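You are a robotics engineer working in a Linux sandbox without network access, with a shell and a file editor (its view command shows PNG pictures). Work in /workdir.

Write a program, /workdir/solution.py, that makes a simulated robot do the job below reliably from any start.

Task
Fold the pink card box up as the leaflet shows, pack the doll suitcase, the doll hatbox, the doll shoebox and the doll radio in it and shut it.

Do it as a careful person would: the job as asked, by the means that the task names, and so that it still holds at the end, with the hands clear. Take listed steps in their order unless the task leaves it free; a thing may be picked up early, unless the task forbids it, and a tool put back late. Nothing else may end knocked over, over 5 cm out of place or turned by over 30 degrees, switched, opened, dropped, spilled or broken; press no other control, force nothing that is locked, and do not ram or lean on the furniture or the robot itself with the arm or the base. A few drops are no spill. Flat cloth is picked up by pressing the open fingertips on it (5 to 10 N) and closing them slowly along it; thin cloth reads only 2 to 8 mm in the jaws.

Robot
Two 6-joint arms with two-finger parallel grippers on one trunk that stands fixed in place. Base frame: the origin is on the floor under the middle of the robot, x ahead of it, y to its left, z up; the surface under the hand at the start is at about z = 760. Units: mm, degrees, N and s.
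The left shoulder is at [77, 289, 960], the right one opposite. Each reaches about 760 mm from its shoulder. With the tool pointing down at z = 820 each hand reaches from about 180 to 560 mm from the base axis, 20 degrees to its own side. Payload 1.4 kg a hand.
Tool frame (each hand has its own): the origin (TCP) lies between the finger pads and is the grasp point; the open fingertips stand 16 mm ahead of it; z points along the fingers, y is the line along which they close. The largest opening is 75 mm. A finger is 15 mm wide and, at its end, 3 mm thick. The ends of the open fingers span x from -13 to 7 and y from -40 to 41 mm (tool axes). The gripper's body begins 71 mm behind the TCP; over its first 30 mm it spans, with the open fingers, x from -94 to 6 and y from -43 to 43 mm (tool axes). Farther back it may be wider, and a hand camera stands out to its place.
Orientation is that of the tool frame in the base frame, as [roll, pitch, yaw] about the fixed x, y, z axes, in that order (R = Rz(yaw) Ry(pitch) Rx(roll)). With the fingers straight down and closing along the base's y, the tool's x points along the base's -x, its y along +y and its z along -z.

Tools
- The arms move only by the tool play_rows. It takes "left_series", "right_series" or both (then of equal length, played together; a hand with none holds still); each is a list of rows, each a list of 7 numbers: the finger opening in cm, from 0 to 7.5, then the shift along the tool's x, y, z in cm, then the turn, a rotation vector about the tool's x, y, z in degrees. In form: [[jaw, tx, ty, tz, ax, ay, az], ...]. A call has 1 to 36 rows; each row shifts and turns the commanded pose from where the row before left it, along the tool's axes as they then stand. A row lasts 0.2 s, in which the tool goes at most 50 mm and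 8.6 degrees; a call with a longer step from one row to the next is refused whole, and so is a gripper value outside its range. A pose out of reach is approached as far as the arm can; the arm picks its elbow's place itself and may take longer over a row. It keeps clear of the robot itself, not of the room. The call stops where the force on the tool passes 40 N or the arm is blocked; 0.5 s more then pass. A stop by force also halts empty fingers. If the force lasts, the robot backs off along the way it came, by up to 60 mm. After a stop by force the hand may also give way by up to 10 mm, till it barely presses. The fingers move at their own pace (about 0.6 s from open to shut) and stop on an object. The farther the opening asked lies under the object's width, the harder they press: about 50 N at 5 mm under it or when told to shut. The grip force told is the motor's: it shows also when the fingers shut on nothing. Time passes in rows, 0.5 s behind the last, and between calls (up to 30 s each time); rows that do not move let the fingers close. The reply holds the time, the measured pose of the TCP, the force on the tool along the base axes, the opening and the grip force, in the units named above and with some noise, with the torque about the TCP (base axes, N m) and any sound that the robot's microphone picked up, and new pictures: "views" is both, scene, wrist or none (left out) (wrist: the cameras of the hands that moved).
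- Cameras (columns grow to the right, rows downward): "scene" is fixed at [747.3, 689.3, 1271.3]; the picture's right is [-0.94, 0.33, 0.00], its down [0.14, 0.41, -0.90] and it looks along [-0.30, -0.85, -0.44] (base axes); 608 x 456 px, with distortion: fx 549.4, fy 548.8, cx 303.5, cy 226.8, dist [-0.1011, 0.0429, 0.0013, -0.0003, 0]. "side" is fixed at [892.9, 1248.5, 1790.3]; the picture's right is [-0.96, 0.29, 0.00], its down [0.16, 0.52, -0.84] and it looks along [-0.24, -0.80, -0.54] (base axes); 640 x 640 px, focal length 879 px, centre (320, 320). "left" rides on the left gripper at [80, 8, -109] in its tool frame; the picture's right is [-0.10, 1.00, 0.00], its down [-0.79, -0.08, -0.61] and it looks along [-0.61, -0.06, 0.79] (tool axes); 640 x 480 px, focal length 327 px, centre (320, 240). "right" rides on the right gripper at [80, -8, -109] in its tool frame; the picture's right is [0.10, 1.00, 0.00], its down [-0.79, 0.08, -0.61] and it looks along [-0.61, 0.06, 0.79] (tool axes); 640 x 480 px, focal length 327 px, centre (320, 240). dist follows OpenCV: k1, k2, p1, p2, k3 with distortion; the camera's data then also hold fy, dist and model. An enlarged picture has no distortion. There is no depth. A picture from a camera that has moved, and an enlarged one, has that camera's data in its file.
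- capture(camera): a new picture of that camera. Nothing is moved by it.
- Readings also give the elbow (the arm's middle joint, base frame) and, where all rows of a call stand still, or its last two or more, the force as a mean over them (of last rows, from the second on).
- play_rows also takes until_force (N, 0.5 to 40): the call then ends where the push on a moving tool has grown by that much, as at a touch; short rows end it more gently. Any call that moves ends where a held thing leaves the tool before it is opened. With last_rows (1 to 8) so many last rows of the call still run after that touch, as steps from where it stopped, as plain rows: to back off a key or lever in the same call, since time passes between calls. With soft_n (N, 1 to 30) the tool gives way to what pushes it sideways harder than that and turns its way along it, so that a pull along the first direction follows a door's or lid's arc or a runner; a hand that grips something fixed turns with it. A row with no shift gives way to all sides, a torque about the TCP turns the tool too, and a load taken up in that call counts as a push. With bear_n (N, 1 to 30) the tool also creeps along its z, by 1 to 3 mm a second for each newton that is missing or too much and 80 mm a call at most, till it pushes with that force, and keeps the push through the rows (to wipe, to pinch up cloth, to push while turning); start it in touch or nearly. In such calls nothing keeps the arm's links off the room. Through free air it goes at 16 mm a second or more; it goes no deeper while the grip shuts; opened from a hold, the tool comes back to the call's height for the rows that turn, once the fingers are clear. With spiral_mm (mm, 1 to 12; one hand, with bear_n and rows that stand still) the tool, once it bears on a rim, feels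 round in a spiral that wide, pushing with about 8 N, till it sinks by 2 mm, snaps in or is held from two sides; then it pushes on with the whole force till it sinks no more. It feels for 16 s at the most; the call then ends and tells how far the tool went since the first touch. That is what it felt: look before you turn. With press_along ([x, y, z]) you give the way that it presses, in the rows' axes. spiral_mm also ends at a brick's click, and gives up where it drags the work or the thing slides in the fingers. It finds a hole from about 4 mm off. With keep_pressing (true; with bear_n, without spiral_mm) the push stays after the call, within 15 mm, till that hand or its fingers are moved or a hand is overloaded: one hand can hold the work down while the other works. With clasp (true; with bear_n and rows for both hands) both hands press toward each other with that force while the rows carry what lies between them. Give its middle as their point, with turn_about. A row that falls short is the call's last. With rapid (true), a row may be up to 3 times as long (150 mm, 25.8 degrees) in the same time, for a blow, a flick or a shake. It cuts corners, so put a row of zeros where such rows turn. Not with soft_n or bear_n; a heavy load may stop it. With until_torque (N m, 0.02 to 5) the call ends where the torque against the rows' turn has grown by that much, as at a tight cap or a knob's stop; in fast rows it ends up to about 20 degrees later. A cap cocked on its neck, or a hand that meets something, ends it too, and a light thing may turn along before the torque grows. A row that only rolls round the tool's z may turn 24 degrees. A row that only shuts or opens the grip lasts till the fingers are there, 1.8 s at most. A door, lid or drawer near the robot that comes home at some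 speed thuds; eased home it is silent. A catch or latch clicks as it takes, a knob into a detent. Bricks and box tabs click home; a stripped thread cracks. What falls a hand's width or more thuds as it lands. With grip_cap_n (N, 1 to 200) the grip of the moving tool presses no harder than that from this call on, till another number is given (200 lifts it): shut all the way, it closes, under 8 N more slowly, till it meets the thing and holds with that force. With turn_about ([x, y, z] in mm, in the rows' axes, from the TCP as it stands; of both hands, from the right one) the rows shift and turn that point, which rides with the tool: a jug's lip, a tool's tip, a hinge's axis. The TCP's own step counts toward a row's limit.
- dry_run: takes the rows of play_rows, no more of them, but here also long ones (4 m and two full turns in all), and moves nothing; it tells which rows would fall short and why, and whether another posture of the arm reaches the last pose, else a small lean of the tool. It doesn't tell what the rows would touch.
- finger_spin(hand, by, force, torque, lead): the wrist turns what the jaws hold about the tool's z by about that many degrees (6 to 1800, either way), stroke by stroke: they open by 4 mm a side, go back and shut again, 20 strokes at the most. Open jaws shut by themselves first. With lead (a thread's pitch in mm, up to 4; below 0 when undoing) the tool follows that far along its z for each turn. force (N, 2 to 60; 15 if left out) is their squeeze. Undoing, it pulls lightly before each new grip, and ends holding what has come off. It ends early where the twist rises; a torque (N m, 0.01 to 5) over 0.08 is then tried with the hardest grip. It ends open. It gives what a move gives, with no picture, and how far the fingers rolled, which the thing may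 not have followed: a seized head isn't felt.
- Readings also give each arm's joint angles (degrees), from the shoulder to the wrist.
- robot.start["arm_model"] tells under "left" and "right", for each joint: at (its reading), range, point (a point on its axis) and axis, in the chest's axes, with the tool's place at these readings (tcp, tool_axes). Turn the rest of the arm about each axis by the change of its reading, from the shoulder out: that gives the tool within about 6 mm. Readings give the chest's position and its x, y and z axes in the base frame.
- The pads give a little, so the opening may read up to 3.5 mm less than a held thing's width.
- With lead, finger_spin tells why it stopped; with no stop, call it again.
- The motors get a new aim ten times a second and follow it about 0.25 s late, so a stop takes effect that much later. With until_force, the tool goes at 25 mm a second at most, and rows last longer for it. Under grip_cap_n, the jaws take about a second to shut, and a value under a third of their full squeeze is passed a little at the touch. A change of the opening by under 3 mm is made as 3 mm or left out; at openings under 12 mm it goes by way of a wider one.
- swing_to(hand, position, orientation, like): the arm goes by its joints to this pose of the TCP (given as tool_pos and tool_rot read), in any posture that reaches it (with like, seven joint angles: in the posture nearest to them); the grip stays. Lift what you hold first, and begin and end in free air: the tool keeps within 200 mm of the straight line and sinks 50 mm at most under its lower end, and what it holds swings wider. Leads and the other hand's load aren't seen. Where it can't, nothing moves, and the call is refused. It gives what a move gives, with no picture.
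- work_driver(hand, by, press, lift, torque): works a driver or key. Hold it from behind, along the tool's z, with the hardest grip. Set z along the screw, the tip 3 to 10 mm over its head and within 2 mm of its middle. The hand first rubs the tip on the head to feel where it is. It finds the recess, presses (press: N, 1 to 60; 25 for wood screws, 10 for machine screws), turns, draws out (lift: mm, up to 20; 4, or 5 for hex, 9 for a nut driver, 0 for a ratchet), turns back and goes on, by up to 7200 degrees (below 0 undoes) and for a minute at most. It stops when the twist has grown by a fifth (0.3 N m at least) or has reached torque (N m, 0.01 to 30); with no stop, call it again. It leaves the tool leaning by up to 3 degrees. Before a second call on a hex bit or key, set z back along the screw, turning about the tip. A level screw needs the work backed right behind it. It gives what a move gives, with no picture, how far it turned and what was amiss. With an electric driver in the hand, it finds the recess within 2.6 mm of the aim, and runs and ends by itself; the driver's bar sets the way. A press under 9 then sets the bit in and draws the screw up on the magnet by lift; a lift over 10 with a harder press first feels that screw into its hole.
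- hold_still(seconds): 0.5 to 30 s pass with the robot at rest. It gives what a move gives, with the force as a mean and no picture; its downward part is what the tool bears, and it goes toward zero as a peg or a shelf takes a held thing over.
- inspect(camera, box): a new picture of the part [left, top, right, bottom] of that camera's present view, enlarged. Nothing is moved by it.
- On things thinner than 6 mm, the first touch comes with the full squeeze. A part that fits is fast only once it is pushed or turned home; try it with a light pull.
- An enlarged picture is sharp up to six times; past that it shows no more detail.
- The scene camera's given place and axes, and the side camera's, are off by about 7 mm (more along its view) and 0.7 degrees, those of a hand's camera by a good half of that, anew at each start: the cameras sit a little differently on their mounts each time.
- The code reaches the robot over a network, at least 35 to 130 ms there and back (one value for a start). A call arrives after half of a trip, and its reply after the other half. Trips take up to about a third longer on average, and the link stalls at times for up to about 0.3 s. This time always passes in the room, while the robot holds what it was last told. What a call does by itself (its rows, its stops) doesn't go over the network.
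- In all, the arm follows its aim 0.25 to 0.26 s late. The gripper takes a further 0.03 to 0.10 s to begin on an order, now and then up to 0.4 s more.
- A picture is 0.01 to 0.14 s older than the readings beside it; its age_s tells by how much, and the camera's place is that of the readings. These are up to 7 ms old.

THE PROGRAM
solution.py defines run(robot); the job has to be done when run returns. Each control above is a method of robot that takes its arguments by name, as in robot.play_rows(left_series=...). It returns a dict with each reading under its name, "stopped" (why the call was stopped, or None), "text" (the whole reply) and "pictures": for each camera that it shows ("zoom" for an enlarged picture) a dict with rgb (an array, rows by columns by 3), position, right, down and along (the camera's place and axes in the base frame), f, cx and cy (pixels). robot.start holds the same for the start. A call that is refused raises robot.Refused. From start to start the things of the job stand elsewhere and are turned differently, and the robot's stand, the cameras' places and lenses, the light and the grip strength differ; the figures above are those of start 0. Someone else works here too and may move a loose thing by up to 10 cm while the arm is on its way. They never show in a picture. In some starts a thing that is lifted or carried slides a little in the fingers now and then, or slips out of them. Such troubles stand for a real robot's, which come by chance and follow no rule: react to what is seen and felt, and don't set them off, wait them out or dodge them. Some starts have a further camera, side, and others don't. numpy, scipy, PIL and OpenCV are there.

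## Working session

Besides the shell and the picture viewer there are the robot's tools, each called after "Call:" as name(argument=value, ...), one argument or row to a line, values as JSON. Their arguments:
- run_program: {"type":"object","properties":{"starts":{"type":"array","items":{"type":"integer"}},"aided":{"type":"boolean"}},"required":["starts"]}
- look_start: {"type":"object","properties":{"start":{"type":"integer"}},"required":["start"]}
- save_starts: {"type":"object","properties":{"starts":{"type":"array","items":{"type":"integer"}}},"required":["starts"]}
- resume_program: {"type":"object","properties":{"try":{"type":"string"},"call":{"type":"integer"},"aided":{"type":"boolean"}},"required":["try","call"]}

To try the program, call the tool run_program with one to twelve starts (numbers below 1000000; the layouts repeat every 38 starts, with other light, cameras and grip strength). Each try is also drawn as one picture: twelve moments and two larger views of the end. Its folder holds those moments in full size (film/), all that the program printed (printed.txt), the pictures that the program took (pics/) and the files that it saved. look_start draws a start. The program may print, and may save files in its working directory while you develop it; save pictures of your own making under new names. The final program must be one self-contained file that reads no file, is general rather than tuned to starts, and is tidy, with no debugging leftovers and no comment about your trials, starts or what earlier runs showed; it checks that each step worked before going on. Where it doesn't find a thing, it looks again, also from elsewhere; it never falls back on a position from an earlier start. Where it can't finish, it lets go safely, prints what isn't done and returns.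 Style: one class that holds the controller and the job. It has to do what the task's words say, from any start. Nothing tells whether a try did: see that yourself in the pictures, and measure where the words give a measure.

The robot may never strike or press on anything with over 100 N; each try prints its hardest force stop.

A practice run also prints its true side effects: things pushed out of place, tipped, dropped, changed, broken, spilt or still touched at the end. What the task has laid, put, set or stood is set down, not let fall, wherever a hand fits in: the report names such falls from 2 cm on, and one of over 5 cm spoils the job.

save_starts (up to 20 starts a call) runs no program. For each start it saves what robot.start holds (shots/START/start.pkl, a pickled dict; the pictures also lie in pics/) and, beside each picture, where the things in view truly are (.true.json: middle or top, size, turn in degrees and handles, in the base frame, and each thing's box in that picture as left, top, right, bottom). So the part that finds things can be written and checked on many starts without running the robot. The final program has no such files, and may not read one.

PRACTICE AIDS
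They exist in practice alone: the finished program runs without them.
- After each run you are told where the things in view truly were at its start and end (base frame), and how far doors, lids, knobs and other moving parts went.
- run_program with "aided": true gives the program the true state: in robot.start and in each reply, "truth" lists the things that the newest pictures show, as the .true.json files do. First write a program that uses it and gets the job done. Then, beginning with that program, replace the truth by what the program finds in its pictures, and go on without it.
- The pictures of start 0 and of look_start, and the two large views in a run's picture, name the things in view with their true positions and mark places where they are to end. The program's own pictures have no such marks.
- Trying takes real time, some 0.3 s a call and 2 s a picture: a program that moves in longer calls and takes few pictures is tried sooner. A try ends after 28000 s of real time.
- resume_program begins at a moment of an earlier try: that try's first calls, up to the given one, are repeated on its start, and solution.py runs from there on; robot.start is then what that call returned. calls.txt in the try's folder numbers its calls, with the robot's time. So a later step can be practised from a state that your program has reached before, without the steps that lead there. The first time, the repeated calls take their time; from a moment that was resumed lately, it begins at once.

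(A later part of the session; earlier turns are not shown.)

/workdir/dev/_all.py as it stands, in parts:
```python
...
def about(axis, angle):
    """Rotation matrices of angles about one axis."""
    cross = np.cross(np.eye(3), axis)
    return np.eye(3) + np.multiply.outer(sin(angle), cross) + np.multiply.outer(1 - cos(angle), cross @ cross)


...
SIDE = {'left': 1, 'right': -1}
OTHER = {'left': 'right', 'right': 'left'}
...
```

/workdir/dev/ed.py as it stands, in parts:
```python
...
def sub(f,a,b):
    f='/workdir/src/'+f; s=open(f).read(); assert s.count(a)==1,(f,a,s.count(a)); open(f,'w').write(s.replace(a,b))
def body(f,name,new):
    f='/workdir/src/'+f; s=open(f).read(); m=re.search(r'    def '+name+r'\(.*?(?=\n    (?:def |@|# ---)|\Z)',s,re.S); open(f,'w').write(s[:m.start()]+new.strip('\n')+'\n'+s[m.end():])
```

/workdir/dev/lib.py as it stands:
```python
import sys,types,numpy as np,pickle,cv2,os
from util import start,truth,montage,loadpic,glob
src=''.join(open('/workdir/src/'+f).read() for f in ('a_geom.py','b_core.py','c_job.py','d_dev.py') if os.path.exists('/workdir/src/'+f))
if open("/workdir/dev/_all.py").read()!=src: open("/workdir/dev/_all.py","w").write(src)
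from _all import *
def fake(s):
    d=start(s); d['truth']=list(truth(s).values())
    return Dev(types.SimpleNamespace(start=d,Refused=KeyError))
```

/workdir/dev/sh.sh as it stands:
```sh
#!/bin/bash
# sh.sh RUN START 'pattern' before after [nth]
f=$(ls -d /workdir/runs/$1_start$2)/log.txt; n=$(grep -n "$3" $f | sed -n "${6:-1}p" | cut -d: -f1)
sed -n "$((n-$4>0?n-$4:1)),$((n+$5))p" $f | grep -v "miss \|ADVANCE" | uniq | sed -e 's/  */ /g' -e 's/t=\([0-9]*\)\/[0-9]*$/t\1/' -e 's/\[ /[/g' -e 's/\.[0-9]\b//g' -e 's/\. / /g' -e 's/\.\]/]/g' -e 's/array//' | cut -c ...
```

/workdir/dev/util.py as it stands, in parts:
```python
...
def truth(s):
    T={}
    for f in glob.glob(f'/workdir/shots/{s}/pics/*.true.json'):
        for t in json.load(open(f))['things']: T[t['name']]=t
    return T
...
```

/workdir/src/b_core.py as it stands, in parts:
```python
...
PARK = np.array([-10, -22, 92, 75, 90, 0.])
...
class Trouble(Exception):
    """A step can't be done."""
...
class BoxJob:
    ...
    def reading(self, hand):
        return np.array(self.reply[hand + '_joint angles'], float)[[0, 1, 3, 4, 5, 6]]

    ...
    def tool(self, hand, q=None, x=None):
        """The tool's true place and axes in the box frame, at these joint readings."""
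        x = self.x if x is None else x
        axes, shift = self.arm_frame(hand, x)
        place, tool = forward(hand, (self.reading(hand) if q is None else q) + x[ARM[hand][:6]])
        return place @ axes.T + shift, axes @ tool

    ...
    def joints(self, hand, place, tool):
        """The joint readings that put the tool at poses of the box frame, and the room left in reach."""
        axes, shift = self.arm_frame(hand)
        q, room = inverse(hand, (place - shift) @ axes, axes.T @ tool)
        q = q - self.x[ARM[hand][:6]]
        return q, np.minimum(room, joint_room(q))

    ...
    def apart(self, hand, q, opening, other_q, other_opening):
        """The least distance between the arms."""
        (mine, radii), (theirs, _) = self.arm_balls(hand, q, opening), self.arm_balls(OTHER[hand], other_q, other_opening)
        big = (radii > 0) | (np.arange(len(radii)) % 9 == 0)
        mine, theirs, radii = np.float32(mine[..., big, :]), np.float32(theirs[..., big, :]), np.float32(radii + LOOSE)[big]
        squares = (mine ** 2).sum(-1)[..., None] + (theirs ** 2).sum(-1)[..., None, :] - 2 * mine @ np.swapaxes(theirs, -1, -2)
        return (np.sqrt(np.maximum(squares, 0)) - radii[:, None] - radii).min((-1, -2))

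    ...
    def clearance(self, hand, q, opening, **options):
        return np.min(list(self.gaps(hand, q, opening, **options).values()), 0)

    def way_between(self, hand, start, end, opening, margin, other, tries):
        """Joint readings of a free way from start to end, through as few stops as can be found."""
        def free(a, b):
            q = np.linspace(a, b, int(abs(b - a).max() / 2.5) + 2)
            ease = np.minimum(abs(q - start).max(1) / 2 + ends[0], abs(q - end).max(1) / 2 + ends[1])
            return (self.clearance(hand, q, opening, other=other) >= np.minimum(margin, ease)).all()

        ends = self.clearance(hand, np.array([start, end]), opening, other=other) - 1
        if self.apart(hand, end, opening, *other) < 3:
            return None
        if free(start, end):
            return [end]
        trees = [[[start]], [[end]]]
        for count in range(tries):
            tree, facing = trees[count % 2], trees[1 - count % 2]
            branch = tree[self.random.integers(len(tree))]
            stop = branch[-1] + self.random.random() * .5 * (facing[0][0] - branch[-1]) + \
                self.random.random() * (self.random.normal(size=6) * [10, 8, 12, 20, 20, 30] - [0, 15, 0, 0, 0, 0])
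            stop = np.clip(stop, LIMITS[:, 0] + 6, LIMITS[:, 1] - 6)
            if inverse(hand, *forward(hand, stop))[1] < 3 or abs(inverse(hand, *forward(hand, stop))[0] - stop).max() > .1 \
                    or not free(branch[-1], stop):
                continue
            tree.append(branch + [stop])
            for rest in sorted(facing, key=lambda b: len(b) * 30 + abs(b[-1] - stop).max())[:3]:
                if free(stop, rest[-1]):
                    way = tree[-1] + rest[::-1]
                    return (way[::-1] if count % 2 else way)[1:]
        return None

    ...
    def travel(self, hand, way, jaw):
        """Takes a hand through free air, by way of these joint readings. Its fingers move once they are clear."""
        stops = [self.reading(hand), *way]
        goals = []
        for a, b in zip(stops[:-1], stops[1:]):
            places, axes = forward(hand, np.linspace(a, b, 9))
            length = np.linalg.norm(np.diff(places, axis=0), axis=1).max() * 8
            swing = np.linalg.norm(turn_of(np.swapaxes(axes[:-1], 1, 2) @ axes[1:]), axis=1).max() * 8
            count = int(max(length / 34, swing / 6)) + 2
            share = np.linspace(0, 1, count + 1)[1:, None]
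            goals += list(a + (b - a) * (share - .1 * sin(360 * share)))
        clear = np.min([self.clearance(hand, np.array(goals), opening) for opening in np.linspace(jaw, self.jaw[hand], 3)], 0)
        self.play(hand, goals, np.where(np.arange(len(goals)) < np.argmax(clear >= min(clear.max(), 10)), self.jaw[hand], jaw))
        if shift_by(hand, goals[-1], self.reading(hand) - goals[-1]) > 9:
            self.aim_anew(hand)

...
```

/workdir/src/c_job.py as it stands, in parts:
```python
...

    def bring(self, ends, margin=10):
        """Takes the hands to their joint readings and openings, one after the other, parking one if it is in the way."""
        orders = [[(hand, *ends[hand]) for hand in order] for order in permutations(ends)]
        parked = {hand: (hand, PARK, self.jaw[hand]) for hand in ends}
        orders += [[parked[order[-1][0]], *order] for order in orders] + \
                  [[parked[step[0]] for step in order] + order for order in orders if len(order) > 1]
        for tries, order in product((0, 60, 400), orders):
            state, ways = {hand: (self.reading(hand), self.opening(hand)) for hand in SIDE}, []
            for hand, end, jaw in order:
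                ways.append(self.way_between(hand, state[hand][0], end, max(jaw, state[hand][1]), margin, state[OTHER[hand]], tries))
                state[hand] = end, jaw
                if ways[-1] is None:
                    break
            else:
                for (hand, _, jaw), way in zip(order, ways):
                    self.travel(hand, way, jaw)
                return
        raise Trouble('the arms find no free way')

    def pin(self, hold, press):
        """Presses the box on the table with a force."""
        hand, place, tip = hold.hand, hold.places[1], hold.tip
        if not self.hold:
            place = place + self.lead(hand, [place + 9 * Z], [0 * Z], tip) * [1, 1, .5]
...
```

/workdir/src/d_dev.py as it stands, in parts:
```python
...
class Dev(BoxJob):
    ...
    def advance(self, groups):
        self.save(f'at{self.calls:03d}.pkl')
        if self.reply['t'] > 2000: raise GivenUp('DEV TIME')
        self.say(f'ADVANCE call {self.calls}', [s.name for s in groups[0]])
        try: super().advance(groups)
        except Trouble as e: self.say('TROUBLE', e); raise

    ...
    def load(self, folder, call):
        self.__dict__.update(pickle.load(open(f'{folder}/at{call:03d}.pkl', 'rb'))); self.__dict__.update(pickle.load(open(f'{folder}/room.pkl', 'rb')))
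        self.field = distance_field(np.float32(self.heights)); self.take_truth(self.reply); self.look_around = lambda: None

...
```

```bash
cd /workdir/dev; W=200 ./sh.sh 079 3 "TROUBLE" 7 5; python - <<'E'
import re,glob,numpy as np
for f in sorted(glob.glob('/workdir/runs/0[5-7]*_start*/log.txt')):
    last=None; prev=''
    for l in open(f):
        m=re.search(r'box \[\s*([-\d.]+)\s+([-\d.]+)\s+([-\d.]+)\s*\]',l)
        if m:
            p=np.array([float(v) for v in m.groups()])
            if last is not None and np.linalg.norm(p[:2]-last[:2])>20 and 'slide' not in l and 'let_go' not in l: print(f[14:-8],last,p,re.sub(' +',' ',l)[:40].strip(),'| after',re.sub(' +',' ',prev)[:30].strip())
            last=p
        if ' tip ' in l: prev=l
E
```

```text
 look 38 n3 q52 off [-5 -1 -0] wingL:97/96 
 STEP wingR
 STEP flap ajar
 chose right q [-17 33 103 38 89 49] lean 1 at [-96 4 35 ] hold (([16, 270, 18]), 7) 2s
671 l unpin tip [8 213 31] err [-1 2 -3] F [3 -4 -1 ] w 0 back=1 lid=1 t955
 look 39 n4 q46 off [-4 -0 -0] lid=0 box [523 -332 27]
TROUBLE the box isn't as it was
681 l withdraw tip [24 268 25] err [-0 1 -2] F [2 -5 0] w 0 t965
683 l withdraw tip [22 272 109] err [-0 2 -1 ] F [0 -2 0] w 0 back=-0 t968
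685 r withdraw tip [-108 10 64] err [1 -0 -0] F [-1 1 -0] w 35 t969
688 r withdraw tip [-106 11 148 ] err [1 0 -1] F [-1 0 -0] w 53 t974
 look 40 n4 q49 off [-4 -0 -0] flap:0/0 
059_start33 [ 360.  -98. -159.] [ 419.  -83. -152.] 112 r fold_flat tip [50.5 50.3 -7.2] err | after 110 r fold_flat tip [143.9 27.
059_start33 [ 419.  -83. -152.] [ 395.  -94. -152.] 113 r fold_flat tip [137. 28. 55.9] err | after 112 r fold_flat tip [50.5 50.3
059_start33 [ 395.  -94. -152.] [ 420.  -83. -149.] 129 r fold_flat tip [52.5 10.7 14.5] err | after 127 r fold_flat tip [143.8 10.
059_start33 [ 420.  -83. -149.] [ 397.  -91. -147.] 130 r fold_flat tip [139.2 4.5 53.7] err | after 129 r fold_flat tip [52.5 10.7
059_start33 [ 397.  -91. -147.] [ 431.  -78. -149.] 144 r fold_flat tip [57.7 6.7 12.8] err | after 142 r fold_flat tip [150.7 3.3
060_start25 [ 388. -105. -128.] [ 315.  -24. -125.] look 23 box off [0. 0. 0.] front=89 inn | after 240 r withdraw tip [ 41.8 11.1
060_start25 [ 315.  -24. -125.] [295. 336. 179.] look 24 box off [0. 0. 0.] front=90 top | after 240 r withdraw tip [ 41.8 11.1
060_start25 [295. 336. 179.] [298. -20. 179.] look 25 box off [-3. -4. 0.] top=74 inn | after 240 r withdraw tip [ 41.8 11.1
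060_start34 [ 359.  -33. -141.] [ 372.  -49. -141.] 181 l break_front tip [-100.9 34.7 25.4] | after 180 l break_front tip [-102.1
064_start0 [ 412. -190. -137.] [ 356. -252. -128.] 262 r withdraw tip [ 61.4 -23.3 4.8] err | after 261 l withdraw tip [-97. -10.6
064_start25 [ 387. -123. -130.] [ 363. -131. -127.] 200 r withdraw tip [ 39.5 -98.1 36. ] er | after 198 r withdraw tip [ 3.5 -79.5
064_start25 [ 365. -130. -127.] [ 367. -152. -123.] 238 l withdraw tip [ 8.8 -82. 38.2] err | after 229 r withdraw tip [ 14. -80.2
064_start25 [ 367. -152. -123.] [ 337. -115. -126.] 254 l withdraw tip [ -24.7 -147.5 7.9] e | after 252 l withdraw tip [ 7. -90.6
064_start33 [ 355.  -66. -141.] [ 344.  -48. -142.] 358 l withdraw tip [-51.7 154.3 53.7] er | after 356 l withdraw tip [-49.8 183.
064_start34 [ 370.  -38. -139.] [ 346.  -51. -136.] 65 r withdraw tip [117.9 -12.5 36.4] er | after 64 r withdraw tip [ 61.1 -11.
064_start34 [ 346.  -51. -136.] [ 358.  -96. -134.] look 8 box off [ 0.3 -1.3 -0.2] box [ 3 | after 104 r withdraw tip [13.2 -3.4
072_start25 [ 359.    1. -142.] [ 329.   38. -143.] 871 r shut_lid tip [ 2.1 20.5 74.6] err | after 867 r shut_lid tip [ -3.3 245.
072_start25 [ 327.   45. -143.] [ 285.   88. -137.] 887 r shut_lid tip [ 7.2 13.2 71.4] err | after 885 l shut_lid tip [ -5.1 -68.
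072_start25 [ 286.   98. -135.] [204. 282. -92.] 948 r withdraw tip [ 84.7 173.2 73.4] er | after 935 r shut_lid tip [ -4.3 6.8
072_start3 [ 564. -279.   45.] [ 560. -302.   38.] 764 l break_crease tip [ 22.2 153.5 67.9 | after 762 l break_crease tip [ 30.5
072_start3 [ 575. -299.   41.] [ 583. -318.   44.] look 59 box off [-2.9 -2.4 0. ] box [ 5 | after 874 r withdraw tip [-60.5 144.
072_start34 [ 381.  -50. -140.] [292. -95. 115.] look 24 box off [0. 0. 0.] front=62 top | after 466 r unpin tip [24.3 43. 27.4
072_start34 [292. -95. 115.] [413. 546. -33.] look 25 box off [0. 0. 0.] box [413. 54 | after 466 r unpin tip [24.3 43. 27.4
072_start9 [ 363.  -46. -140.] [ 407.  -26. -146.] look 17 box off [-2.2 -0.3 -0.2] sideR= | after 294 r withdraw tip [-11.4 93.9
072_start9 [ 407.  -26. -146.] [ 437.  -72. -132.] 428 l seat_tabs tip [ -7.2 -73.2 -1.4] e | after 423 l seat_tabs tip [-10.1 -61
072_start9 [ 440.  -81. -134.] [ 473. -108. -133.] 461 r seat_tabs tip [-12.3 -83.2 24.3] e | after 456 r seat_tabs tip [-11.8 -71
076_start1 [ 334. -171. -148.] [ 310. -184. -148.] 140 l tip tip [-23.6 28. 156.6] err [-2. | after 137 l take tip [-97.2 28.5 24.
076_start1 [ 310. -184. -148.] [ 334. -169. -148.] 142 l tip tip [-100.4 29.9 27.1] err [-3 | after 140 l tip tip [-23.6 28. 156.6
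076_start1 [ 387. -140. -149.] [ 376. -121. -149.] 363 r tip tip [96.7 -5.8 96.8] err [-0. | after 360 r take tip [97.5 43.1 19.7
076_start1 [ 376. -121. -149.] [ 387. -140. -149.] 365 r tip tip [96.5 43.2 20.1] err [-0.2 | after 363 r tip tip [96.7 -5.8 96.8]
076_start1 [ 387. -140. -149.] [ 410. -127. -148.] 452 l tip tip [ 21.3 8.8 154.5] err [-5. | after 449 l take tip [97.5 6.1 26.3]
076_start1 [ 410. -127. -148.] [ 386. -141. -149.] 454 l tip tip [98. 10.1 28.3] err [1.8 4 | after 452 l tip tip [ 21.3 8.8 154.5
076_start1 [ 386. -141. -149.] [ 362. -155. -149.] 484 l tip tip [-24.7 6.6 153.5] err [2.7 | after 481 l take tip [-95.3 7.3 27.5
076_start1 [ 362. -155. -149.] [ 384. -141. -148.] 486 l tip tip [-97.8 5.6 28.4] err [-1.6 | after 484 l tip tip [-24.7 6.6 153.5
076_start1 [ 448. -312.   31.] [ 407. -247.   31.] 610 r tip tip [ 96.2 93. 189.2] err [ 0. | after 607 r take tip [94.7 6.2 21.5]
076_start1 [ 407. -247.   31.] [ 447. -313.   31.] 612 r tip tip [94.2 5.4 22.7] err [-1.9 | after 610 r tip tip [ 96.2 93. 189.2
076_start1 [360. -94. 144.] [370. -74. 138.] 1744 r withdraw tip [ 35.4 27.4 163.3] e | after 1742 r withdraw tip [24.5 17.5
076_start2 [ 350. -290. -108.] [ 362. -252. -109.] 198 r tip tip [ -6.1 37. 181.2] err [ 4. | after 195 r take tip [95.6 39.8 22.7
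076_start2 [ 362. -252. -109.] [ 349. -293. -109.] 200 r tip tip [99.2 39.1 23.1] err [ 1.9 | after 198 r tip tip [ -6.1 37. 181.2
076_start25 [ 397. -119. -125.] [ 381. -141. -125.] 140 l tip tip [-22.9 11. 157.4] err [-1. | after 137 l take tip [-97.3 12.9 23.
076_start25 [ 381. -141. -125.] [ 398. -117. -125.] 142 l tip tip [-99.7 14.5 24.4] err [-2. | after 140 l tip tip [-22.9 11. 157.4
076_start25 [ 398. -117. -125.] [ 381. -104. -124.] 306 r tip tip [95.5 -4.3 98.1] err [-1. | after 303 r take tip [97.9 46.6 19.
076_start25 [ 381. -104. -124.] [ 399. -116. -124.] 308 r tip tip [97.3 46.5 19.4] err [ 0.9 | after 306 r tip tip [95.5 -4.3 98.1]
076_start25 [ 504. -136.   45.] [ 484. -157.   45.] 444 l tip tip [ 22.8 6.1 153.8] err [-1. | after 441 l take tip [98.3 5.8 24.6]
076_start25 [ 484. -157.   45.] [ 505. -137.   45.] 446 l tip tip [98.8 4.6 27.7] err [ 2.6 | after 444 l tip tip [ 22.8 6.1 153.8
076_start25 [ 505. -137.   45.] [453. -85.  45.] 511 r tip tip [-96.4 88.4 189.7] err [-0 | after 508 r take tip [-96.8 4. 20.2]
076_start25 [453. -85.  45.] [ 505. -137.   45.] 513 r tip tip [-97.6 3.3 21.4] err [-1.4 | after 511 r tip tip [-96.4 88.4 189.
076_start25 [ 353.   33. -134.] [ 333.   13. -134.] 622 l tip tip [-28.5 1.4 148. ] err [ 0. | after 619 l take tip [-97. 2.2 19.8]
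076_start25 [ 333.   13. -134.] [ 352.   32. -134.] 624 l tip tip [-97.8 0.8 20.5] err [-1.6 | after 622 l tip tip [-28.5 1.4 148.
076_start33 [ 340. -101. -162.] [ 315. -108. -162.] 140 l tip tip [-28.7 20.3 152.2] err [-4 | after 137 l take tip [-96.4 20.1 24.
076_start33 [ 315. -108. -162.] [ 341. -100. -162.] 142 l tip tip [-99. 20. 24.3] err [-0.8 | after 140 l tip tip [-28.7 20.3 152.
076_start33 [ 400.  -95. -132.] [ 384.  -80. -132.] 376 r tip tip [ 98.7 -14.7 88.5] err [ 0 | after 373 r take tip [105. 32.2 19.8
076_start33 [ 384.  -80. -132.] [ 401.  -95. -132.] 378 r tip tip [98.8 32.5 21.6] err [0.4 | after 376 r tip tip [ 98.7 -14.7 88.
076_start33 [ 403.  -96. -132.] [ 384. -116. -132.] 472 l tip tip [-29. 11.5 148.5] err [2.3 | after 469 l take tip [-95.1 10.1 22.
076_start33 [ 384. -116. -132.] [ 401.  -97. -131.] 474 l tip tip [-96.5 11.3 24.4] err [-0. | after 472 l tip tip [-29. 11.5 148.5
076_start33 [ 471. -269.   28.] [ 446. -282.   28.] 586 l tip tip [ 28.8 179.2 142.3] err [ | after 583 l take tip [ 90.9 181.4 13
076_start33 [ 446. -282.   28.] [ 472. -267.   29.] 588 l tip tip [ 93.8 182.9 14.8] err [2. | after 586 l tip tip [ 28.8 179.2 142
076_start33 [ 472. -267.   29.] [ 436. -201.   28.] 652 r tip tip [-96.3 96. 185.6] err [-0. | after 649 r take tip [-97.1 12.2 19.
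076_start33 [ 436. -201.   28.] [ 472. -267.   28.] 654 r tip tip [-97.2 11.4 19.6] err [-1. | after 652 r tip tip [-96.3 96. 185.6
076_start33 [ 336.  -53. -162.] [ 312.  -51. -168.] look 65 n7 q1 off [ 6.7 -10.8 0.9] back | after 1091 l withdraw tip [ -2.8 -85
076_start4 [ 373. -109. -152.] [ 348. -121. -151.] 140 l tip tip [-25.1 4.3 152.8] err [-2. | after 137 l take tip [-99.4 6.2 23.6
076_start4 [ 348. -121. -151.] [ 372. -109. -152.] 142 l tip tip [-99.7 4.7 24.9] err [-2. | after 140 l tip tip [-25.1 4.3 152.8
076_start4 [ 372. -109. -152.] [ 363.  -89. -152.] 467 r tip tip [-104.3 -24.4 79.6] err [- | after 464 r take tip [-96.3 17.9 22.
076_start4 [ 363.  -89. -152.] [ 373. -108. -152.] 469 r tip tip [-104.1 19.9 22.8] err [-8 | after 467 r tip tip [-104.3 -24.4 79
076_start4 [ 372. -110. -152.] [ 397.  -97. -152.] 570 l tip tip [ 25.8 12.9 148.5] err [-1 | after 567 l take tip [96.8 10.9 20.
076_start4 [ 397.  -97. -152.] [ 372. -109. -153.] 572 l tip tip [97.3 13.1 21.2] err [ 1.2 | after 570 l tip tip [ 25.8 12.9 148.
076_start4 [ 372. -109. -153.] [ 348. -122. -153.] 600 l tip tip [-24.8 2.5 150.8] err [3.5 | after 597 l take tip [-97.2 1.3 22.1
076_start4 [ 348. -122. -153.] [ 373. -109. -153.] 602 l tip tip [-98.1 1.1 22.5] err [-2. | after 600 l tip tip [-24.8 2.5 150.8
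076_start4 [ 509. -193.   47.] [ 451. -138.   47.] 719 r tip tip [-92.3 100.2 196.2] err [3 | after 716 r take tip [-95.7 5.6 20.7
076_start4 [ 451. -138.   47.] [ 510. -192.   47.] 721 r tip tip [-96.6 5.8 21.4] err [-0.5 | after 719 r tip tip [-92.3 100.2 196
076_start4 [ 510. -192.   47.] [ 462. -195.   55.] look 55 n4 q19 off [ 3.6 -2.7 -0.4] lid | after 771 r unpin tip [-22.2 148.9 3
076_start5 [ 415. -185.  -63.] [ 396. -196.  -63.] 350 r tip tip [ 99.3 -16.4 84.4] err [3. | after 347 r take tip [97. 26.6 20.1]
076_start5 [ 396. -196.  -63.] [ 415. -186.  -63.] 352 r tip tip [97. 27.4 19.7] err [ 0.8 | after 350 r tip tip [ 99.3 -16.4 84.
076_start5 [ 418. -187.  -62.] [ 403. -162.  -63.] 441 r tip tip [ 25.6 4.3 147.8] err [-1. | after 438 r take tip [97.3 7.3 20.5]
076_start5 [ 403. -162.  -63.] [ 418. -188.  -62.] 443 r tip tip [97.2 5.8 19.7] err [ 1. 2 | after 441 r tip tip [ 25.6 4.3 147.8
076_start5 [ 561. -141.   98.] [ 557. -112.   97.] 548 r tip tip [-23.2 -1.3 152. ] err [ 2 | after 545 r take tip [-96. -1.9 22.9
076_start5 [ 557. -112.   97.] [ 561. -140.   98.] 550 r tip tip [-95.9 -3.3 23.2] err [ 0. | after 548 r tip tip [-23.2 -1.3 152.
076_start5 [ 561. -140.   98.] [ 486. -150.   98.] 615 r tip tip [-96.7 88.9 189.4] err [-0 | after 612 r take tip [-95.7 4.4 16.9
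076_start5 [ 486. -150.   98.] [ 561. -140.   98.] 617 r tip tip [-95.3 4.3 21.2] err [ 0.8 | after 615 r tip tip [-96.7 88.9 189.
077_start0 [ 411. -192. -137.] [ 391. -208. -136.] 174 l tip tip [-25.4 9.9 155.9] err [-5. | after 171 l take tip [-100.4 12.7 27
077_start0 [ 391. -208. -136.] [ 411. -189. -136.] 176 l tip tip [-102.2 10.7 27.8] err [-5 | after 174 l tip tip [-25.4 9.9 155.9
077_start0 [ 411. -189. -136.] [ 492. -189. -103.] 191 l withdraw tip [-55.8 -17.9 56.8] er | after 181 r unpin tip [110.9 -22.3 3
077_start3 [ 408. -184.  -64.] [ 389. -193.  -64.] 361 l tip tip [-98.2 -19.5 80.7] err [-0 | after 358 l take tip [-97. 22.7 20.4
077_start3 [ 389. -193.  -64.] [ 408. -184.  -64.] 363 l tip tip [-99. 23.4 17.7] err [-1.7 | after 361 l tip tip [-98.2 -19.5 80.
077_start3 [ 400. -138. -133.] [ 380. -161. -133.] 484 l tip tip [-20.2 18.1 156.1] err [3. | after 481 l take tip [-99.2 16.9 23.
077_start3 [ 380. -161. -133.] [ 400. -139. -133.] 486 l tip tip [-97.1 18.5 24.4] err [-1. | after 484 l tip tip [-20.2 18.1 156.
077_start3 [ 493. -358.   17.] [ 466. -367.   17.] 539 r tip tip [ 27.2 2.4 150.6] err [ 1. | after 536 r take tip [97.2 2.6 21.8]
077_start3 [ 466. -367.   17.] [ 493. -359.   16.] 541 r tip tip [96.9 4. 21.7] err [0.7 1. | after 539 r tip tip [ 27.2 2.4 150.6
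077_start3 [ 494. -361.   17.] [ 473. -290.   17.] 641 r tip tip [-95.4 94.6 185.6] err [ 0 | after 638 r take tip [-96.9 9.8 19.4
077_start3 [ 473. -290.   17.] [ 494. -361.   17.] 643 r tip tip [-96.6 8.9 20.6] err [-0.4 | after 641 r tip tip [-95.4 94.6 185.
077_start6 [ 354. -180. -127.] [ 336. -203. -127.] 283 l tip tip [-20.4 13. 158.4] err [ 1. | after 280 l take tip [-99.2 14.2 23.
077_start6 [ 336. -203. -127.] [ 355. -180. -127.] 285 l tip tip [-98.7 15.9 25.7] err [-0. | after 283 l tip tip [-20.4 13. 158.4
077_start6 [ 313. -147. -156.] [ 305. -127. -156.] 466 r tip tip [96.5 -6.8 97.3] err [0.2 | after 463 r take tip [96.4 40.8 21.7
077_start6 [ 305. -127. -156.] [ 313. -147. -157.] 468 r tip tip [96.3 41.8 21.4] err [-0.1 | after 466 r tip tip [96.5 -6.8 97.3]
077_start6 [ 313. -147. -157.] [ 288. -158. -157.] 554 l tip tip [-25.7 5.9 151.1] err [2.7 | after 551 l take tip [-95.6 5.5 23.1
077_start6 [ 288. -158. -157.] [ 313. -147. -157.] 556 l tip tip [-97.2 5.4 23.5] err [-1.1 | after 554 l tip tip [-25.7 5.9 151.1
077_start6 [ 453. -380.   32.] [ 427. -398.   33.] 665 r tip tip [ 25. -8.3 151.3] err [-0. | after 662 r take tip [92.4 -7.4 19.6
077_start6 [ 427. -398.   33.] [ 453. -382.   32.] 667 r tip tip [96.8 -7.2 20.7] err [ 0.8 | after 665 r tip tip [ 25. -8.3 151.3
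077_start6 [ 454. -384.   33.] [ 411. -319.   32.] 731 r tip tip [ 96.7 102.9 177.4] err [ | after 728 r take tip [91.1 20.6 16.4
077_start6 [ 411. -319.   32.] [ 453. -385.   32.] 733 r tip tip [95.2 19. 18.5] err [-0.8 | after 731 r tip tip [ 96.7 102.9 177
077_start7 [ 334. -120. -136.] [ 313. -139. -136.] 203 l tip tip [-23.2 15.2 156.5] err [ 0 | after 200 l take tip [-98.6 16.2 23.
077_start7 [ 313. -139. -136.] [ 334. -120. -136.] 205 l tip tip [-100.6 16.7 25.3] err [-2 | after 203 l tip tip [-23.2 15.2 156.
077_start7 [ 370. -125. -136.] [ 355. -109. -136.] 438 r tip tip [96.1 -1.9 99.9] err [-0.5 | after 435 r take tip [98.4 49.9 19.8
077_start7 [ 355. -109. -136.] [ 370. -125. -136.] 440 r tip tip [96.4 49.1 18.9] err [-0.2 | after 438 r tip tip [96.1 -1.9 99.9]
077_start7 [ 370. -125. -136.] [ 351. -145. -136.] 518 l tip tip [-25.6 6.3 151.8] err [ 2. | after 515 l take tip [-95. 6.3 24. ]
077_start7 [ 351. -145. -136.] [ 371. -125. -136.] 520 l tip tip [-98. 6.8 24.5] err [-1.9 | after 518 l tip tip [-25.6 6.3 151.8
077_start7 [ 308. -364.  -16.] [ 279. -357.  -16.] 599 r tip tip [ 26.4 13.4 150.9] err [1. | after 596 r take tip [94.1 13.1 19.7
077_start7 [ 279. -357.  -16.] [ 307. -365.  -16.] 601 r tip tip [96.1 11.6 20.3] err [-0.1 | after 599 r tip tip [ 26.4 13.4 150.
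077_start7 [ 307. -365.  -16.] [ 326. -301.  -16.] 629 r tip tip [ 90.3 206. 64.4] err [-0. | after 626 r take tip [ 90.3 175.9 12
077_start7 [ 326. -301.  -16.] [ 307. -366.  -16.] 631 r tip tip [ 93.2 175.1 13.1] err [ 2 | after 629 r tip tip [ 90.3 206. 64.4
< truncated lines 123-126 >
...ip [-95.1 15.2 26.
077_start8 [ 281. -171. -162.] [ 305. -163. -162.] 539 l tip tip [-96.1 15.5 27.3] err [0.1 | after 537 l tip tip [-25.5 17.5 153.
077_start8 [ 332. -398.   -2.] [ 302. -397.   -2.] 626 r tip tip [ 26.8 9.4 151.1] err [ 0. | after 623 r take tip [95.6 9.2 21.4]
077_start8 [ 302. -397.   -2.] [ 330. -399.   -3.] 628 r tip tip [95.4 8.9 21.4] err [-0.8 | after 626 r tip tip [ 26.8 9.4 151.1
077_start8 [ 330. -399.   -3.] [ 333. -334.   -3.] 658 r tip tip [ 90.9 202.8 68.5] err [0. | after 655 r take tip [ 90.2 171.3 12
077_start8 [ 333. -334.   -3.] [ 330. -400.   -3.] 660 r tip tip [ 93. 170.1 13.3] err [ 2. | after 658 r tip tip [ 90.9 202.8 68.
077_start9 [ 393.  -54. -129.] [ 375.  -75. -129.] 201 l tip tip [-23.5 14.4 155.7] err [-2 | after 198 l take tip [-98. 14.1 23.3
077_start9 [ 375.  -75. -129.] [ 393.  -54. -129.] 203 l tip tip [-100.1 15.5 25.3] err [-1 | after 201 l tip tip [-23.5 14.4 155.
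077_start9 [ 403.  -50. -117.] [ 384.  -40. -117.] 506 l tip tip [-97.3 -18.8 82.6] err [-0 | after 503 l take tip [-96.8 20.1 18.
077_start9 [ 384.  -40. -117.] [ 403.  -50. -117.] 508 l tip tip [-99.4 22.3 20.2] err [-2. | after 506 l tip tip [-97.3 -18.8 82.
077_start9 [ 405.  -49. -117.] [ 391.  -74. -117.] 588 l tip tip [-25.5 10.1 149.9] err [ 0 | after 585 l take tip [-99.5 11. 21.5
077_start9 [ 391.  -74. -117.] [ 404.  -50. -117.] 590 l tip tip [-96.9 12.1 22.5] err [-0. | after 588 l tip tip [-25.5 10.1 149.
077_start9 [ 477. -227.   42.] [ 457. -246.   43.] 693 r tip tip [ 25.4 -21.4 151.6] err [ | after 690 r take tip [ 98.5 -20.3 23
077_start9 [ 457. -246.   43.] [ 477. -228.   42.] 695 r tip tip [ 96.2 -19.6 23.6] err [-0 | after 693 r tip tip [ 25.4 -21.4 151
077_start9 [ 477. -228.   42.] [ 426. -172.   42.] 760 r tip tip [-95.4 94.6 187.2] err [ 0 | after 757 r take tip [-95.4 8.4 19.
077_start9 [ 426. -172.   42.] [ 477. -228.   42.] 762 r tip tip [-97.5 8.2 21.8] err [-1.3 | after 760 r tip tip [-95.4 94.6 187.
079_start0 [ 411. -192. -137.] [ 392. -209. -137.] 269 l tip tip [-23.5 13.8 154.7] err [-3 | after 266 l take tip [-99.6 16.5 26.
079_start0 [ 392. -209. -137.] [ 412. -190. -137.] 271 l tip tip [-100.1 14.6 26.9] err [-3 | after 269 l tip tip [-23.5 13.8 154.
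079_start0 [ 412. -190. -137.] [ 396. -174. -138.] 477 r tip tip [ 96.4 -19.7 78.3] err [-0 | after 474 r take tip [97. 20.1 16.9]
079_start0 [ 396. -174. -138.] [ 411. -190. -138.] 479 r tip tip [97.6 20.6 17. ] err [ 1.1 | after 477 r tip tip [ 96.4 -19.7 78.
079_start0 [ 415. -109. -158.] [ 442.  -99. -157.] 592 l tip tip [ 20. 15.4 152.7] err [-4. | after 589 l take tip [94.3 16.6 25.2
079_start0 [ 442.  -99. -157.] [ 416. -110. -158.] 594 l tip tip [96.5 17.9 26.1] err [0.4 | after 592 l tip tip [ 20. 15.4 152.7
079_start0 [ 416. -110. -158.] [ 391. -120. -158.] 622 l tip tip [-26.6 14.6 152.2] err [0. | after 619 l take tip [-98. 12.5 26.9
079_start0 [ 391. -120. -158.] [ 416. -109. -158.] 624 l tip tip [-99.4 11.6 25.9] err [-3. | after 622 l tip tip [-26.6 14.6 152.
079_start0 [ 517. -280.   42.] [ 469. -224.   42.] 774 r tip tip [-95.1 90.3 187.9] err [ 0 | after 771 r take tip [-94.7 4.8 19.6
079_start0 [ 469. -224.   42.] [ 518. -279.   42.] 776 r tip tip [-96.4 5. 20.1] err [-0.3 | after 774 r tip tip [-95.1 90.3 187.
079_start12 [ 400. -126. -142.] [ 378. -142. -141.] 252 l tip tip [-23.9 3.3 154.8] err [-1. | after 249 l take tip [-98.1 5.2 24.2
079_start12 [ 378. -142. -141.] [ 401. -125. -142.] 254 l tip tip [-100. 5.2 24.9] err [-2.4 | after 252 l tip tip [-23.9 3.3 154.8
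079_start12 [ 407. -127. -140.] [ 393. -111. -140.] 410 r tip tip [ 96.7 -20.3 82.9] err [-0 | after 407 r take tip [100.3 23.6 20.
079_start12 [ 393. -111. -140.] [ 407. -127. -140.] 412 r tip tip [97.7 23.9 20.1] err [ 0.2 | after 410 r tip tip [ 96.7 -20.3 82.
079_start12 [ 407. -127. -140.] [ 387. -146. -140.] 503 l tip tip [-24.9 11.3 151.9] err [ 1 | after 500 l take tip [-97. 11.7 25.4
079_start12 [ 387. -146. -140.] [ 408. -128. -140.] 505 l tip tip [-98.7 12. 25.9] err [-2.5 | after 503 l tip tip [-24.9 11.3 151.
079_start12 [ 419. -251.    9.] [ 390. -256.    9.] 588 r tip tip [ 25.9 6. 152.6] err [ 0.7 | after 585 r take tip [93.9 5. 22.3]
079_start12 [ 390. -256.    9.] [ 419. -252.    9.] 590 r tip tip [95.8 3.5 21.6] err [-0.5 | after 588 r tip tip [ 25.9 6. 152.6]
079_start12 [ 419. -252.    9.] [ 406. -178.    9.] 618 r tip tip [-97.3 115.7 169.3] err [- | after 615 r take tip [-97.3 38.4 21.
079_start12 [ 406. -178.    9.] [ 418. -252.    9.] 620 r tip tip [-97.3 38.3 21.8] err [-1. | after 618 r tip tip [-97.3 115.7 169
079_start17 [ 322. -153. -145.] [ 299. -168. -144.] 260 l tip tip [-25.6 14.3 155. ] err [-1 | after 257 l take tip [-98.6 14.6 23.
079_start17 [ 299. -168. -144.] [ 322. -152. -144.] 262 l tip tip [-99.9 14.9 24.1] err [-1. | after 260 l tip tip [-25.6 14.3 155.
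079_start17 [ 357. -139. -144.] [ 344. -122. -143.] 491 r tip tip [96.8 -6.4 94.5] err [-0.3 | after 488 r take tip [100.9 40.8 18.
079_start17 [ 344. -122. -143.] [ 357. -140. -143.] 493 r tip tip [96.8 41.6 19.1] err [-0.2 | after 491 r tip tip [96.8 -6.4 94.5]
079_start17 [ 357. -140. -143.] [ 334. -156. -144.] 571 l tip tip [-24.8 16.9 151.6] err [ 3 | after 568 l take tip [-96.9 16.2 23.
079_start17 [ 334. -156. -144.] [ 356. -140. -143.] 573 l tip tip [-97.4 16.6 24. ] err [-1. | after 571 l tip tip [-24.8 16.9 151.
079_start17 [ 343. -322.    7.] [ 333. -247.    6.] 656 r tip tip [ 96.1 109.2 172.8] err [- | after 653 r take tip [94.3 30.6 18.2
079_start17 [ 333. -247.    6.] [ 342. -322.    6.] 658 r tip tip [96.9 29. 19.1] err [ 0.6 | after 656 r tip tip [ 96.1 109.2 172
079_start17 [ 339. -326.   -4.] [ 307. -324.   -4.] 753 r tip tip [ 26.3 5.2 151.4] err [1.9 | after 750 r take tip [93.3 5.5 17. ]
079_start17 [ 307. -324.   -4.] [ 337. -327.   -4.] 755 r tip tip [95.4 5.1 18.3] err [-1. - | after 753 r tip tip [ 26.3 5.2 151.4
079_start22 [ 412. -192. -123.] [ 436. -181. -113.] 430 r fold_ear tip [100.7 -34.2 34.2] er | after 426 r fold_ear tip [143.9 -86.
079_start22 [ 436. -181. -113.] [ 414. -174. -114.] 566 r tip tip [ 96. -19. 81.8] err [-0.7 | after 563 r take tip [97.6 24.7 18.4
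079_start22 [ 414. -174. -114.] [ 434. -183. -114.] 568 r tip tip [98.7 22.8 18.4] err [ 2.1 | after 566 r tip tip [ 96. -19. 81.8]
079_start22 [ 383. -204.  -35.] [ 357. -187.  -36.] 671 r tip tip [ 23.9 1.7 149.7] err [-1. | after 668 r take tip [96.2 2.2 19.4]
079_start22 [ 357. -187.  -36.] [ 382. -203.  -35.] 673 r tip tip [95.8 0.5 19.4] err [-0.4 | after 671 r tip tip [ 23.9 1.7 149.7
079_start22 [ 564. -231.   74.] [ 573. -202.   75.] 768 r tip tip [-21.6 -2.7 151.9] err [3. | after 765 r take tip [-96. -2.2 23.3
079_start22 [ 573. -202.   75.] [ 565. -230.   74.] 770 r tip tip [-96.3 -4. 23.7] err [-0.2 | after 768 r tip tip [-21.6 -2.7 151.
079_start22 [ 565. -230.   74.] [ 492. -209.   74.] 833 r tip tip [-94.8 93.1 188.8] err [ 1 | after 830 r take tip [-95.6 7.9 19.5
079_start22 [ 492. -209.   74.] [ 565. -229.   74.] 835 r tip tip [-96.9 7.8 21.2] err [-0.9 | after 833 r tip tip [-94.8 93.1 188.
079_start25 [ 397. -119. -125.] [ 382. -140. -125.] 246 l tip tip [-25. 18.5 154.8] err [-2. | after 243 l take tip [-100.2 18.2 23
079_start25 [ 382. -140. -125.] [ 398. -117. -125.] 248 l tip tip [-101.1 20.2 25.5] err [-3 | after 246 l tip tip [-25. 18.5 154.8
079_start25 [ 395. -119. -126.] [ 378. -106. -126.] 484 r tip tip [96.6 -6.7 97.9] err [-0.1 | after 481 r take tip [97.3 44.5 23.4
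079_start25 [ 378. -106. -126.] [ 395. -119. -126.] 486 r tip tip [97.3 44.1 23.2] err [ 0.6 | after 484 r tip tip [96.6 -6.7 97.9]
079_start25 [ 558. -178.   74.] [ 566. -152.   74.] 619 r tip tip [-27. 0.8 149. ] err [3.1 | after 616 r take tip [-97.9 -1.2 24.
079_start25 [ 566. -152.   74.] [ 559. -177.   74.] 621 r tip tip [-95. -1.4 23.9] err [1. 1 | after 619 r tip tip [-27. 0.8 149. ]
079_start25 [ 559. -177.   74.] [ 488. -157.   74.] 676 r tip tip [-93.9 93.9 189.5] err [2. | after 673 r take tip [-96.8 7.5 23.3
079_start25 [ 488. -157.   74.] [ 560. -177.   74.] 678 r tip tip [-97. 7.1 23.3] err [-0.9 | after 676 r tip tip [-93.9 93.9 189.
079_start25 [ 560. -177.   74.] [ 552. -207.   74.] 710 r tip tip [ 24.6 -3.1 152.3] err [-0 | after 707 r take tip [95. -0.4 23.7]
079_start25 [ 552. -207.   74.] [ 560. -178.   74.] 712 r tip tip [98.2 -1.5 26.7] err [ 2. | after 710 r tip tip [ 24.6 -3.1 152.
079_start25 [ 337.    0. -146.] [ 316.   11. -158.] 832 r break_back tip [115.4 61.3 97.4] e | after 829 r take tip [ 93.9 180.1 11
079_start25 [ 316.   11. -158.] [ 337.    1. -147.] 834 r break_back tip [ 93.6 122.9 78. ] | after 832 r break_back tip [115.4 61
079_start28 [ 365. -167. -147.] [ 341. -181. -146.] 250 l tip tip [-24.7 14.8 156.1] err [-2 | after 247 l take tip [-96. 16.8 23.9
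079_start28 [ 341. -181. -146.] [ 366. -166. -147.] 252 l tip tip [-99.5 16.4 25.8] err [-2. | after 250 l tip tip [-24.7 14.8 156.
079_start28 [ 366. -166. -147.] [ 355. -148. -147.] 424 r tip tip [-96.8 -10.2 91.3] err [-0 | after 421 r take tip [-96.4 35.2 20.
079_start28 [ 355. -148. -147.] [ 367. -166. -147.] 426 r tip tip [-97.1 35. 19.4] err [-0.6 | after 424 r tip tip [-96.8 -10.2 91.
079_start28 [ 368. -172. -148.] [ 393. -157. -148.] 525 l tip tip [ 24. 1.2 151.1] err [-2.3 | after 522 l take tip [96.6 -0.8 20.9
079_start28 [ 393. -157. -148.] [ 369. -172. -148.] 527 l tip tip [96.5 1. 23. ] err [0.4 2. | after 525 l tip tip [ 24. 1.2 151.1]
079_start28 [ 369. -172. -148.] [ 344. -187. -148.] 559 l tip tip [-25.6 12.8 152. ] err [ 0 | after 556 l take tip [-96. 14. 22.8]
079_start28 [ 344. -187. -148.] [ 368. -172. -148.] 561 l tip tip [-98.2 13.2 24.3] err [-2. | after 559 l tip tip [-25.6 12.8 152.
079_start28 [ 450. -336.   22.] [493. 188. 174.] look 36 n4 q-26 off [ -15.2 168. -179.9 | after 664 l unpin tip [ 12.5 212.6 2
079_start3 [ 448. -190. -178.] [ 448. -211. -178.] 460 r tip tip [-96.8 18.6 22.4] err [-0. | after 458 r tip tip [-97.2 -26.5 79.
079_start3 [ 419. -129. -128.] [ 400. -153. -129.] 573 l tip tip [-18.8 13.6 157.5] err [ 4 | after 570 l take tip [-94.7 14. 24.8
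079_start3 [ 400. -153. -129.] [ 419. -130. -128.] 575 l tip tip [-97.4 14.9 25.8] err [-1. | after 573 l tip tip [-18.8 13.6 157.
079_start3 [ 512. -339.   21.] [ 484. -350.   21.] 627 r tip tip [ 28.7 1.4 149.8] err [ 3. | after 624 r take tip [95.9 1.4 18.2]
079_start3 [ 484. -350.   21.] [ 510. -341.   21.] 629 r tip tip [97.1 2.1 20.8] err [ 0.9 | after 627 r tip tip [ 28.7 1.4 149.8
079_start3 [ 523. -332.   27.] [ 489. -264.   27.] 742 r tip tip [-94.8 97.9 186.7] err [ 1 | after 739 r take tip [-95.3 10.2 18.
079_start3 [ 489. -264.   27.] [ 523. -332.   27.] 744 r tip tip [-96.6 10.2 20.5] err [-0. | after 742 r tip tip [-94.8 97.9 186.
079_start35 [ 376. -203. -151.] [ 350. -217. -151.] 239 l tip tip [-22.4 9. 156.2] err [-1.2 | after 236 l take tip [-97.2 10.1 23.
079_start35 [ 350. -217. -151.] [ 376. -203. -151.] 241 l tip tip [-99.4 9.5 26.3] err [-2. | after 239 l tip tip [-22.4 9. 156.2]
079_start35 [ 378. -204. -151.] [ 367. -185. -151.] 413 r tip tip [-96.8 -5.7 97.7] err [-0. | after 410 r take tip [-97.8 44. 21.1
079_start35 [ 367. -185. -151.] [ 378. -204. -151.] 415 r tip tip [-97.6 44.1 21.8] err [-1. | after 413 r tip tip [-96.8 -5.7 97.7
079_start35 [ 389. -166. -162.] [ 415. -159. -161.] 530 l tip tip [ 23.2 15. 153.6] err [-2. | after 527 l take tip [98.3 13.5 25.
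079_start35 [ 415. -159. -161.] [ 388. -168. -161.] 532 l tip tip [98.1 15.9 26.9] err [2. 2 | after 530 l tip tip [ 23.2 15. 153.6
079_start35 [ 388. -168. -161.] [ 361. -176. -161.] 560 l tip tip [-24.7 9.6 152.4] err [2.1 | after 557 l take tip [-94.5 9.6 27.7
079_start35 [ 361. -176. -161.] [ 386. -167. -161.] 562 l tip tip [-96. 7.4 25.5] err [ 0.2 | after 560 l tip tip [-24.7 9.6 152.4
079_start35 [ 445. -352.   28.] [ 411. -288.   28.] 700 r tip tip [ 97.9 86. 192.7] err [ 1. | after 697 r take tip [97.9 -0.3 20.6
079_start35 [ 411. -288.   28.] [ 445. -352.   28.] 702 r tip tip [96.6 -0.8 21.3] err [0.4 | after 700 r tip tip [ 97.9 86. 192.7
079_start4 [ 373. -109. -152.] [ 347. -121. -151.] 250 l tip tip [-24.8 6.3 155. ] err [-1. | after 247 l take tip [-98.8 8.8 24.9
079_start4 [ 347. -121. -151.] [ 373. -109. -152.] 252 l tip tip [-100.6 7.1 25.1] err [-2. | after 250 l tip tip [-24.8 6.3 155.
079_start4 [ 375. -108. -152.] [ 365.  -89. -152.] 433 r tip tip [-96.7 -22.3 85.4] err [-0 | after 430 r take tip [-94.8 22.4 23.
079_start4 [ 365.  -89. -152.] [ 375. -108. -152.] 435 r tip tip [-96.4 24.4 23.7] err [-0. | after 433 r tip tip [-96.7 -22.3 85.
079_start4 [ 376. -110. -152.] [ 400.  -97. -151.] 513 l tip tip [ 22.9 14. 152.8] err [-4. | after 510 l take tip [97.2 11.6 23.8
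079_start4 [ 400.  -97. -151.] [ 374. -110. -152.] 515 l tip tip [98.3 14.2 24.5] err [2.1 | after 513 l tip tip [ 22.9 14. 152.8
079_start4 [ 374. -110. -152.] [ 349. -123. -152.] 545 l tip tip [-24.6 6. 153.1] err [3.6 | after 542 l take tip [-95.7 5. 24. ]
079_start4 [ 349. -123. -152.] [ 372. -110. -151.] 547 l tip tip [-96.8 4.8 26.2] err [-0.5 | after 545 l tip tip [-24.6 6. 153.1]
079_start4 [ 528. -212.   48.] [ 467. -160.   48.] 662 r tip tip [-96.1 99. 194. ] err [0.1 | after 659 r take tip [-98.2 6.6 20.1
079_start4 [ 467. -160.   48.] [ 527. -213.   48.] 664 r tip tip [-98.3 7.1 20.6] err [-2.1 | after 662 r tip tip [-96.1 99. 194.
079_start4 [400. -63. 154.] [ 396. -144.  114.] look 66 n4 q-40 off [-17.1 -2.7 69.4] b | after 1150 r withdraw tip [ 19.9 56.
079_start4 [ 399. -136.  113.] [ 380. -116.   99.] look 68 n8 q-22 off [ -8.7 -28.8 90.2] | after 1172 r withdraw tip [109.9 162
079_start9 [ 364.  -93. -146.] [ 341. -107. -146.] 326 l tip tip [-26.1 15.4 155.4] err [-2 | after 323 l take tip [-97.7 14.9 22.
079_start9 [ 341. -107. -146.] [ 364.  -92. -146.] 328 l tip tip [-100.1 16.6 25.1] err [-2 | after 326 l tip tip [-26.1 15.4 155.
079_start9 [ 364.  -92. -146.] [ 353.  -75. -146.] 550 r tip tip [-97.1 -14.5 89.7] err [-0 | after 547 r take tip [-96.2 32. 22.3
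079_start9 [ 353.  -75. -146.] [ 365.  -93. -146.] 552 r tip tip [-96.1 33.4 21.6] err [ 0. | after 550 r tip tip [-97.1 -14.5 89.
079_start9 [ 365.  -93. -146.] [ 391.  -78. -146.] 639 l tip tip [ 23.3 12.8 150.6] err [-2 | after 636 l take tip [93.9 11.9 22.1
079_start9 [ 391.  -78. -146.] [ 366.  -94. -146.] 641 l tip tip [95.8 13.5 22.5] err [-0.4 | after 639 l tip tip [ 23.3 12.8 150.
079_start9 [ 366.  -94. -146.] [ 343. -109. -146.] 667 l tip tip [-26.2 9.1 151.3] err [ 2. | after 664 l take tip [-95.3 9.8 24.4
079_start9 [ 343. -109. -146.] [ 366.  -93. -146.] 669 l tip tip [-97.6 8.6 24.8] err [-1.5 | after 667 l tip tip [-26.2 9.1 151.3
079_start9 [ 477. -229.   43.] [ 426. -175.   43.] 803 r tip tip [-95.6 89.7 191.5] err [ 0 | after 800 r take tip [-97.2 2.8 19.3
079_start9 [ 426. -175.   43.] [ 476. -230.   43.] 805 r tip tip [-98. 2.5 19.8] err [-1.9 | after 803 r tip tip [-95.6 89.7 191.
```

```bash
cd /workdir/dev; python - <<'E'
from ed import *
J='c_job.py'; B='b_core.py'
sub(B,'''    def way_between(self, hand, start, end, opening, margin, other, tries):
''','''    def raised(self, hand, q, opening, other):
        """Joint readings straight above these, as far up as it takes to get well clear."""
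        place, axes = self.tool(hand, q)
        above, room = self.joints(hand, place + np.outer(range(0, 71, 10), Z), axes[None].repeat(8, 0))
        above[0], room[0] = q, 9
        clear = self.clearance(hand, above, opening, other=other)
        return above[(np.cumprod((room > 4) & (clear > min(clear[0] - 2, 8))) * (99 + np.minimum(clear, 30) - .2 * np.arange(8))).argmax()]

    def way_between(self, hand, start, end, opening, margin, other, tries):
''')
body(J,'bring','''
    def bring(self, ends, margin=10):
        """Takes the hands to their joint readings and openings, one after the other, parking one if it is in the way."""
        orders = [[(hand, *ends[hand]) for hand in order] for order in permutations(ends)]
        parked = {hand: (hand, PARK, self.jaw[hand]) for hand in ends}
        orders += [[parked[order[-1][0]], *order] for order in orders] + \\
                  [[parked[step[0]] for step in order] + order for order in orders if len(order) > 1]
        for (more, tries), order in product(((12, 0), (12, 60), (0, 60), (0, 400)), orders):
            state, ways = {hand: (self.reading(hand), self.opening(hand)) for hand in SIDE}, []
            for hand, end, jaw in order:
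                opening, other = max(jaw, state[hand][1]), state[OTHER[hand]]
                up, down = (self.raised(hand, q, opening, other) for q in (state[hand][0], end))
                way = self.apart(hand, end, opening, *other) > 3 and self.way_between(hand, up, down, opening, margin + more, other, tries)
                if not way:
                    break
                state[hand] = end, jaw
                ways.append([up, *way, end])
            else:
                for (hand, _, jaw), way in zip(order, ways):
                    self.travel(hand, way, jaw)
                return
        raise Trouble('the arms find no free way')
''')
sub(B,'''        if self.apart(hand, end, opening, *other) < 3:
            return None
''','')
sub(B,'''        stops = [self.reading(hand), *way]
        goals = []
        for a, b in zip(stops[:-1], stops[1:]):
''','''        stops, goals = [self.reading(hand), *way], []
        for a, b in zip(stops[:-1], stops[1:]):
            if goals and np.array_equal(a, b):
                continue
''')
sub('d_dev.py',"self.reply['t'] > 2000","self.reply['t'] > 2900")
E
cat > t83.py <<'E'
from lib import *
for s in (0,12,17,22,25,28,3,35,4):
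    f=f'/workdir/runs/079_start{s}'; d=pickle.load(open(sorted(glob.glob(f+'/at???.pkl'))[0],'rb'))['tr']; t=d['twist tie']; T=truth(s)
    k=[k for k in T if 'bed' in k]
    b=T[k[0]] if k else None
    print(s,k,b and (np.round((np.array(t['centre'])-b['centre'])@about(Z,b['yaw'])),round(t['yaw']-b['yaw'])),'tie' in ' '.join(T))
print(sum(any('bed' in k for k in truth(s)) for s in range(38)), sum(any('tie' in k for k in truth(s)) for s in range(38)), sorted(os.listdir('real')))
E
python t83.py; cat offall.sh; tail -5 off.py
```

```text
0 [] None False
12 [] None False
17 [] None True
22 [] None False
25 [] None False
28 [] None False
3 [] None False
35 [] None False
4 [] None False
0 2 ['12.pkl', '17.pkl', '22.pkl', '23.pkl', '28.pkl', '3.pkl', '7.pkl', '9.pkl']
#!/bin/bash
export OMP_NUM_THREADS=1 OPENBLAS_NUM_THREADS=1
python -c "import lib"
for s in ${@:-$(seq 0 37)}; do echo $s; done | xargs -P2 -I{} sh -c 'python off.py {} > /tmp/off{}.txt 2>&1'
    for s in map(int,sys.argv[1:]):
        c=Off(s); print('== layout',s,c.x[BOX],flush=True)
        try: c.work()
        except Exception: print(traceback.format_exc()[-1200:])
        pickle.dump((c.x,c.items,c.log),open(f'/tmp/off{s}.pkl','wb'))
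```

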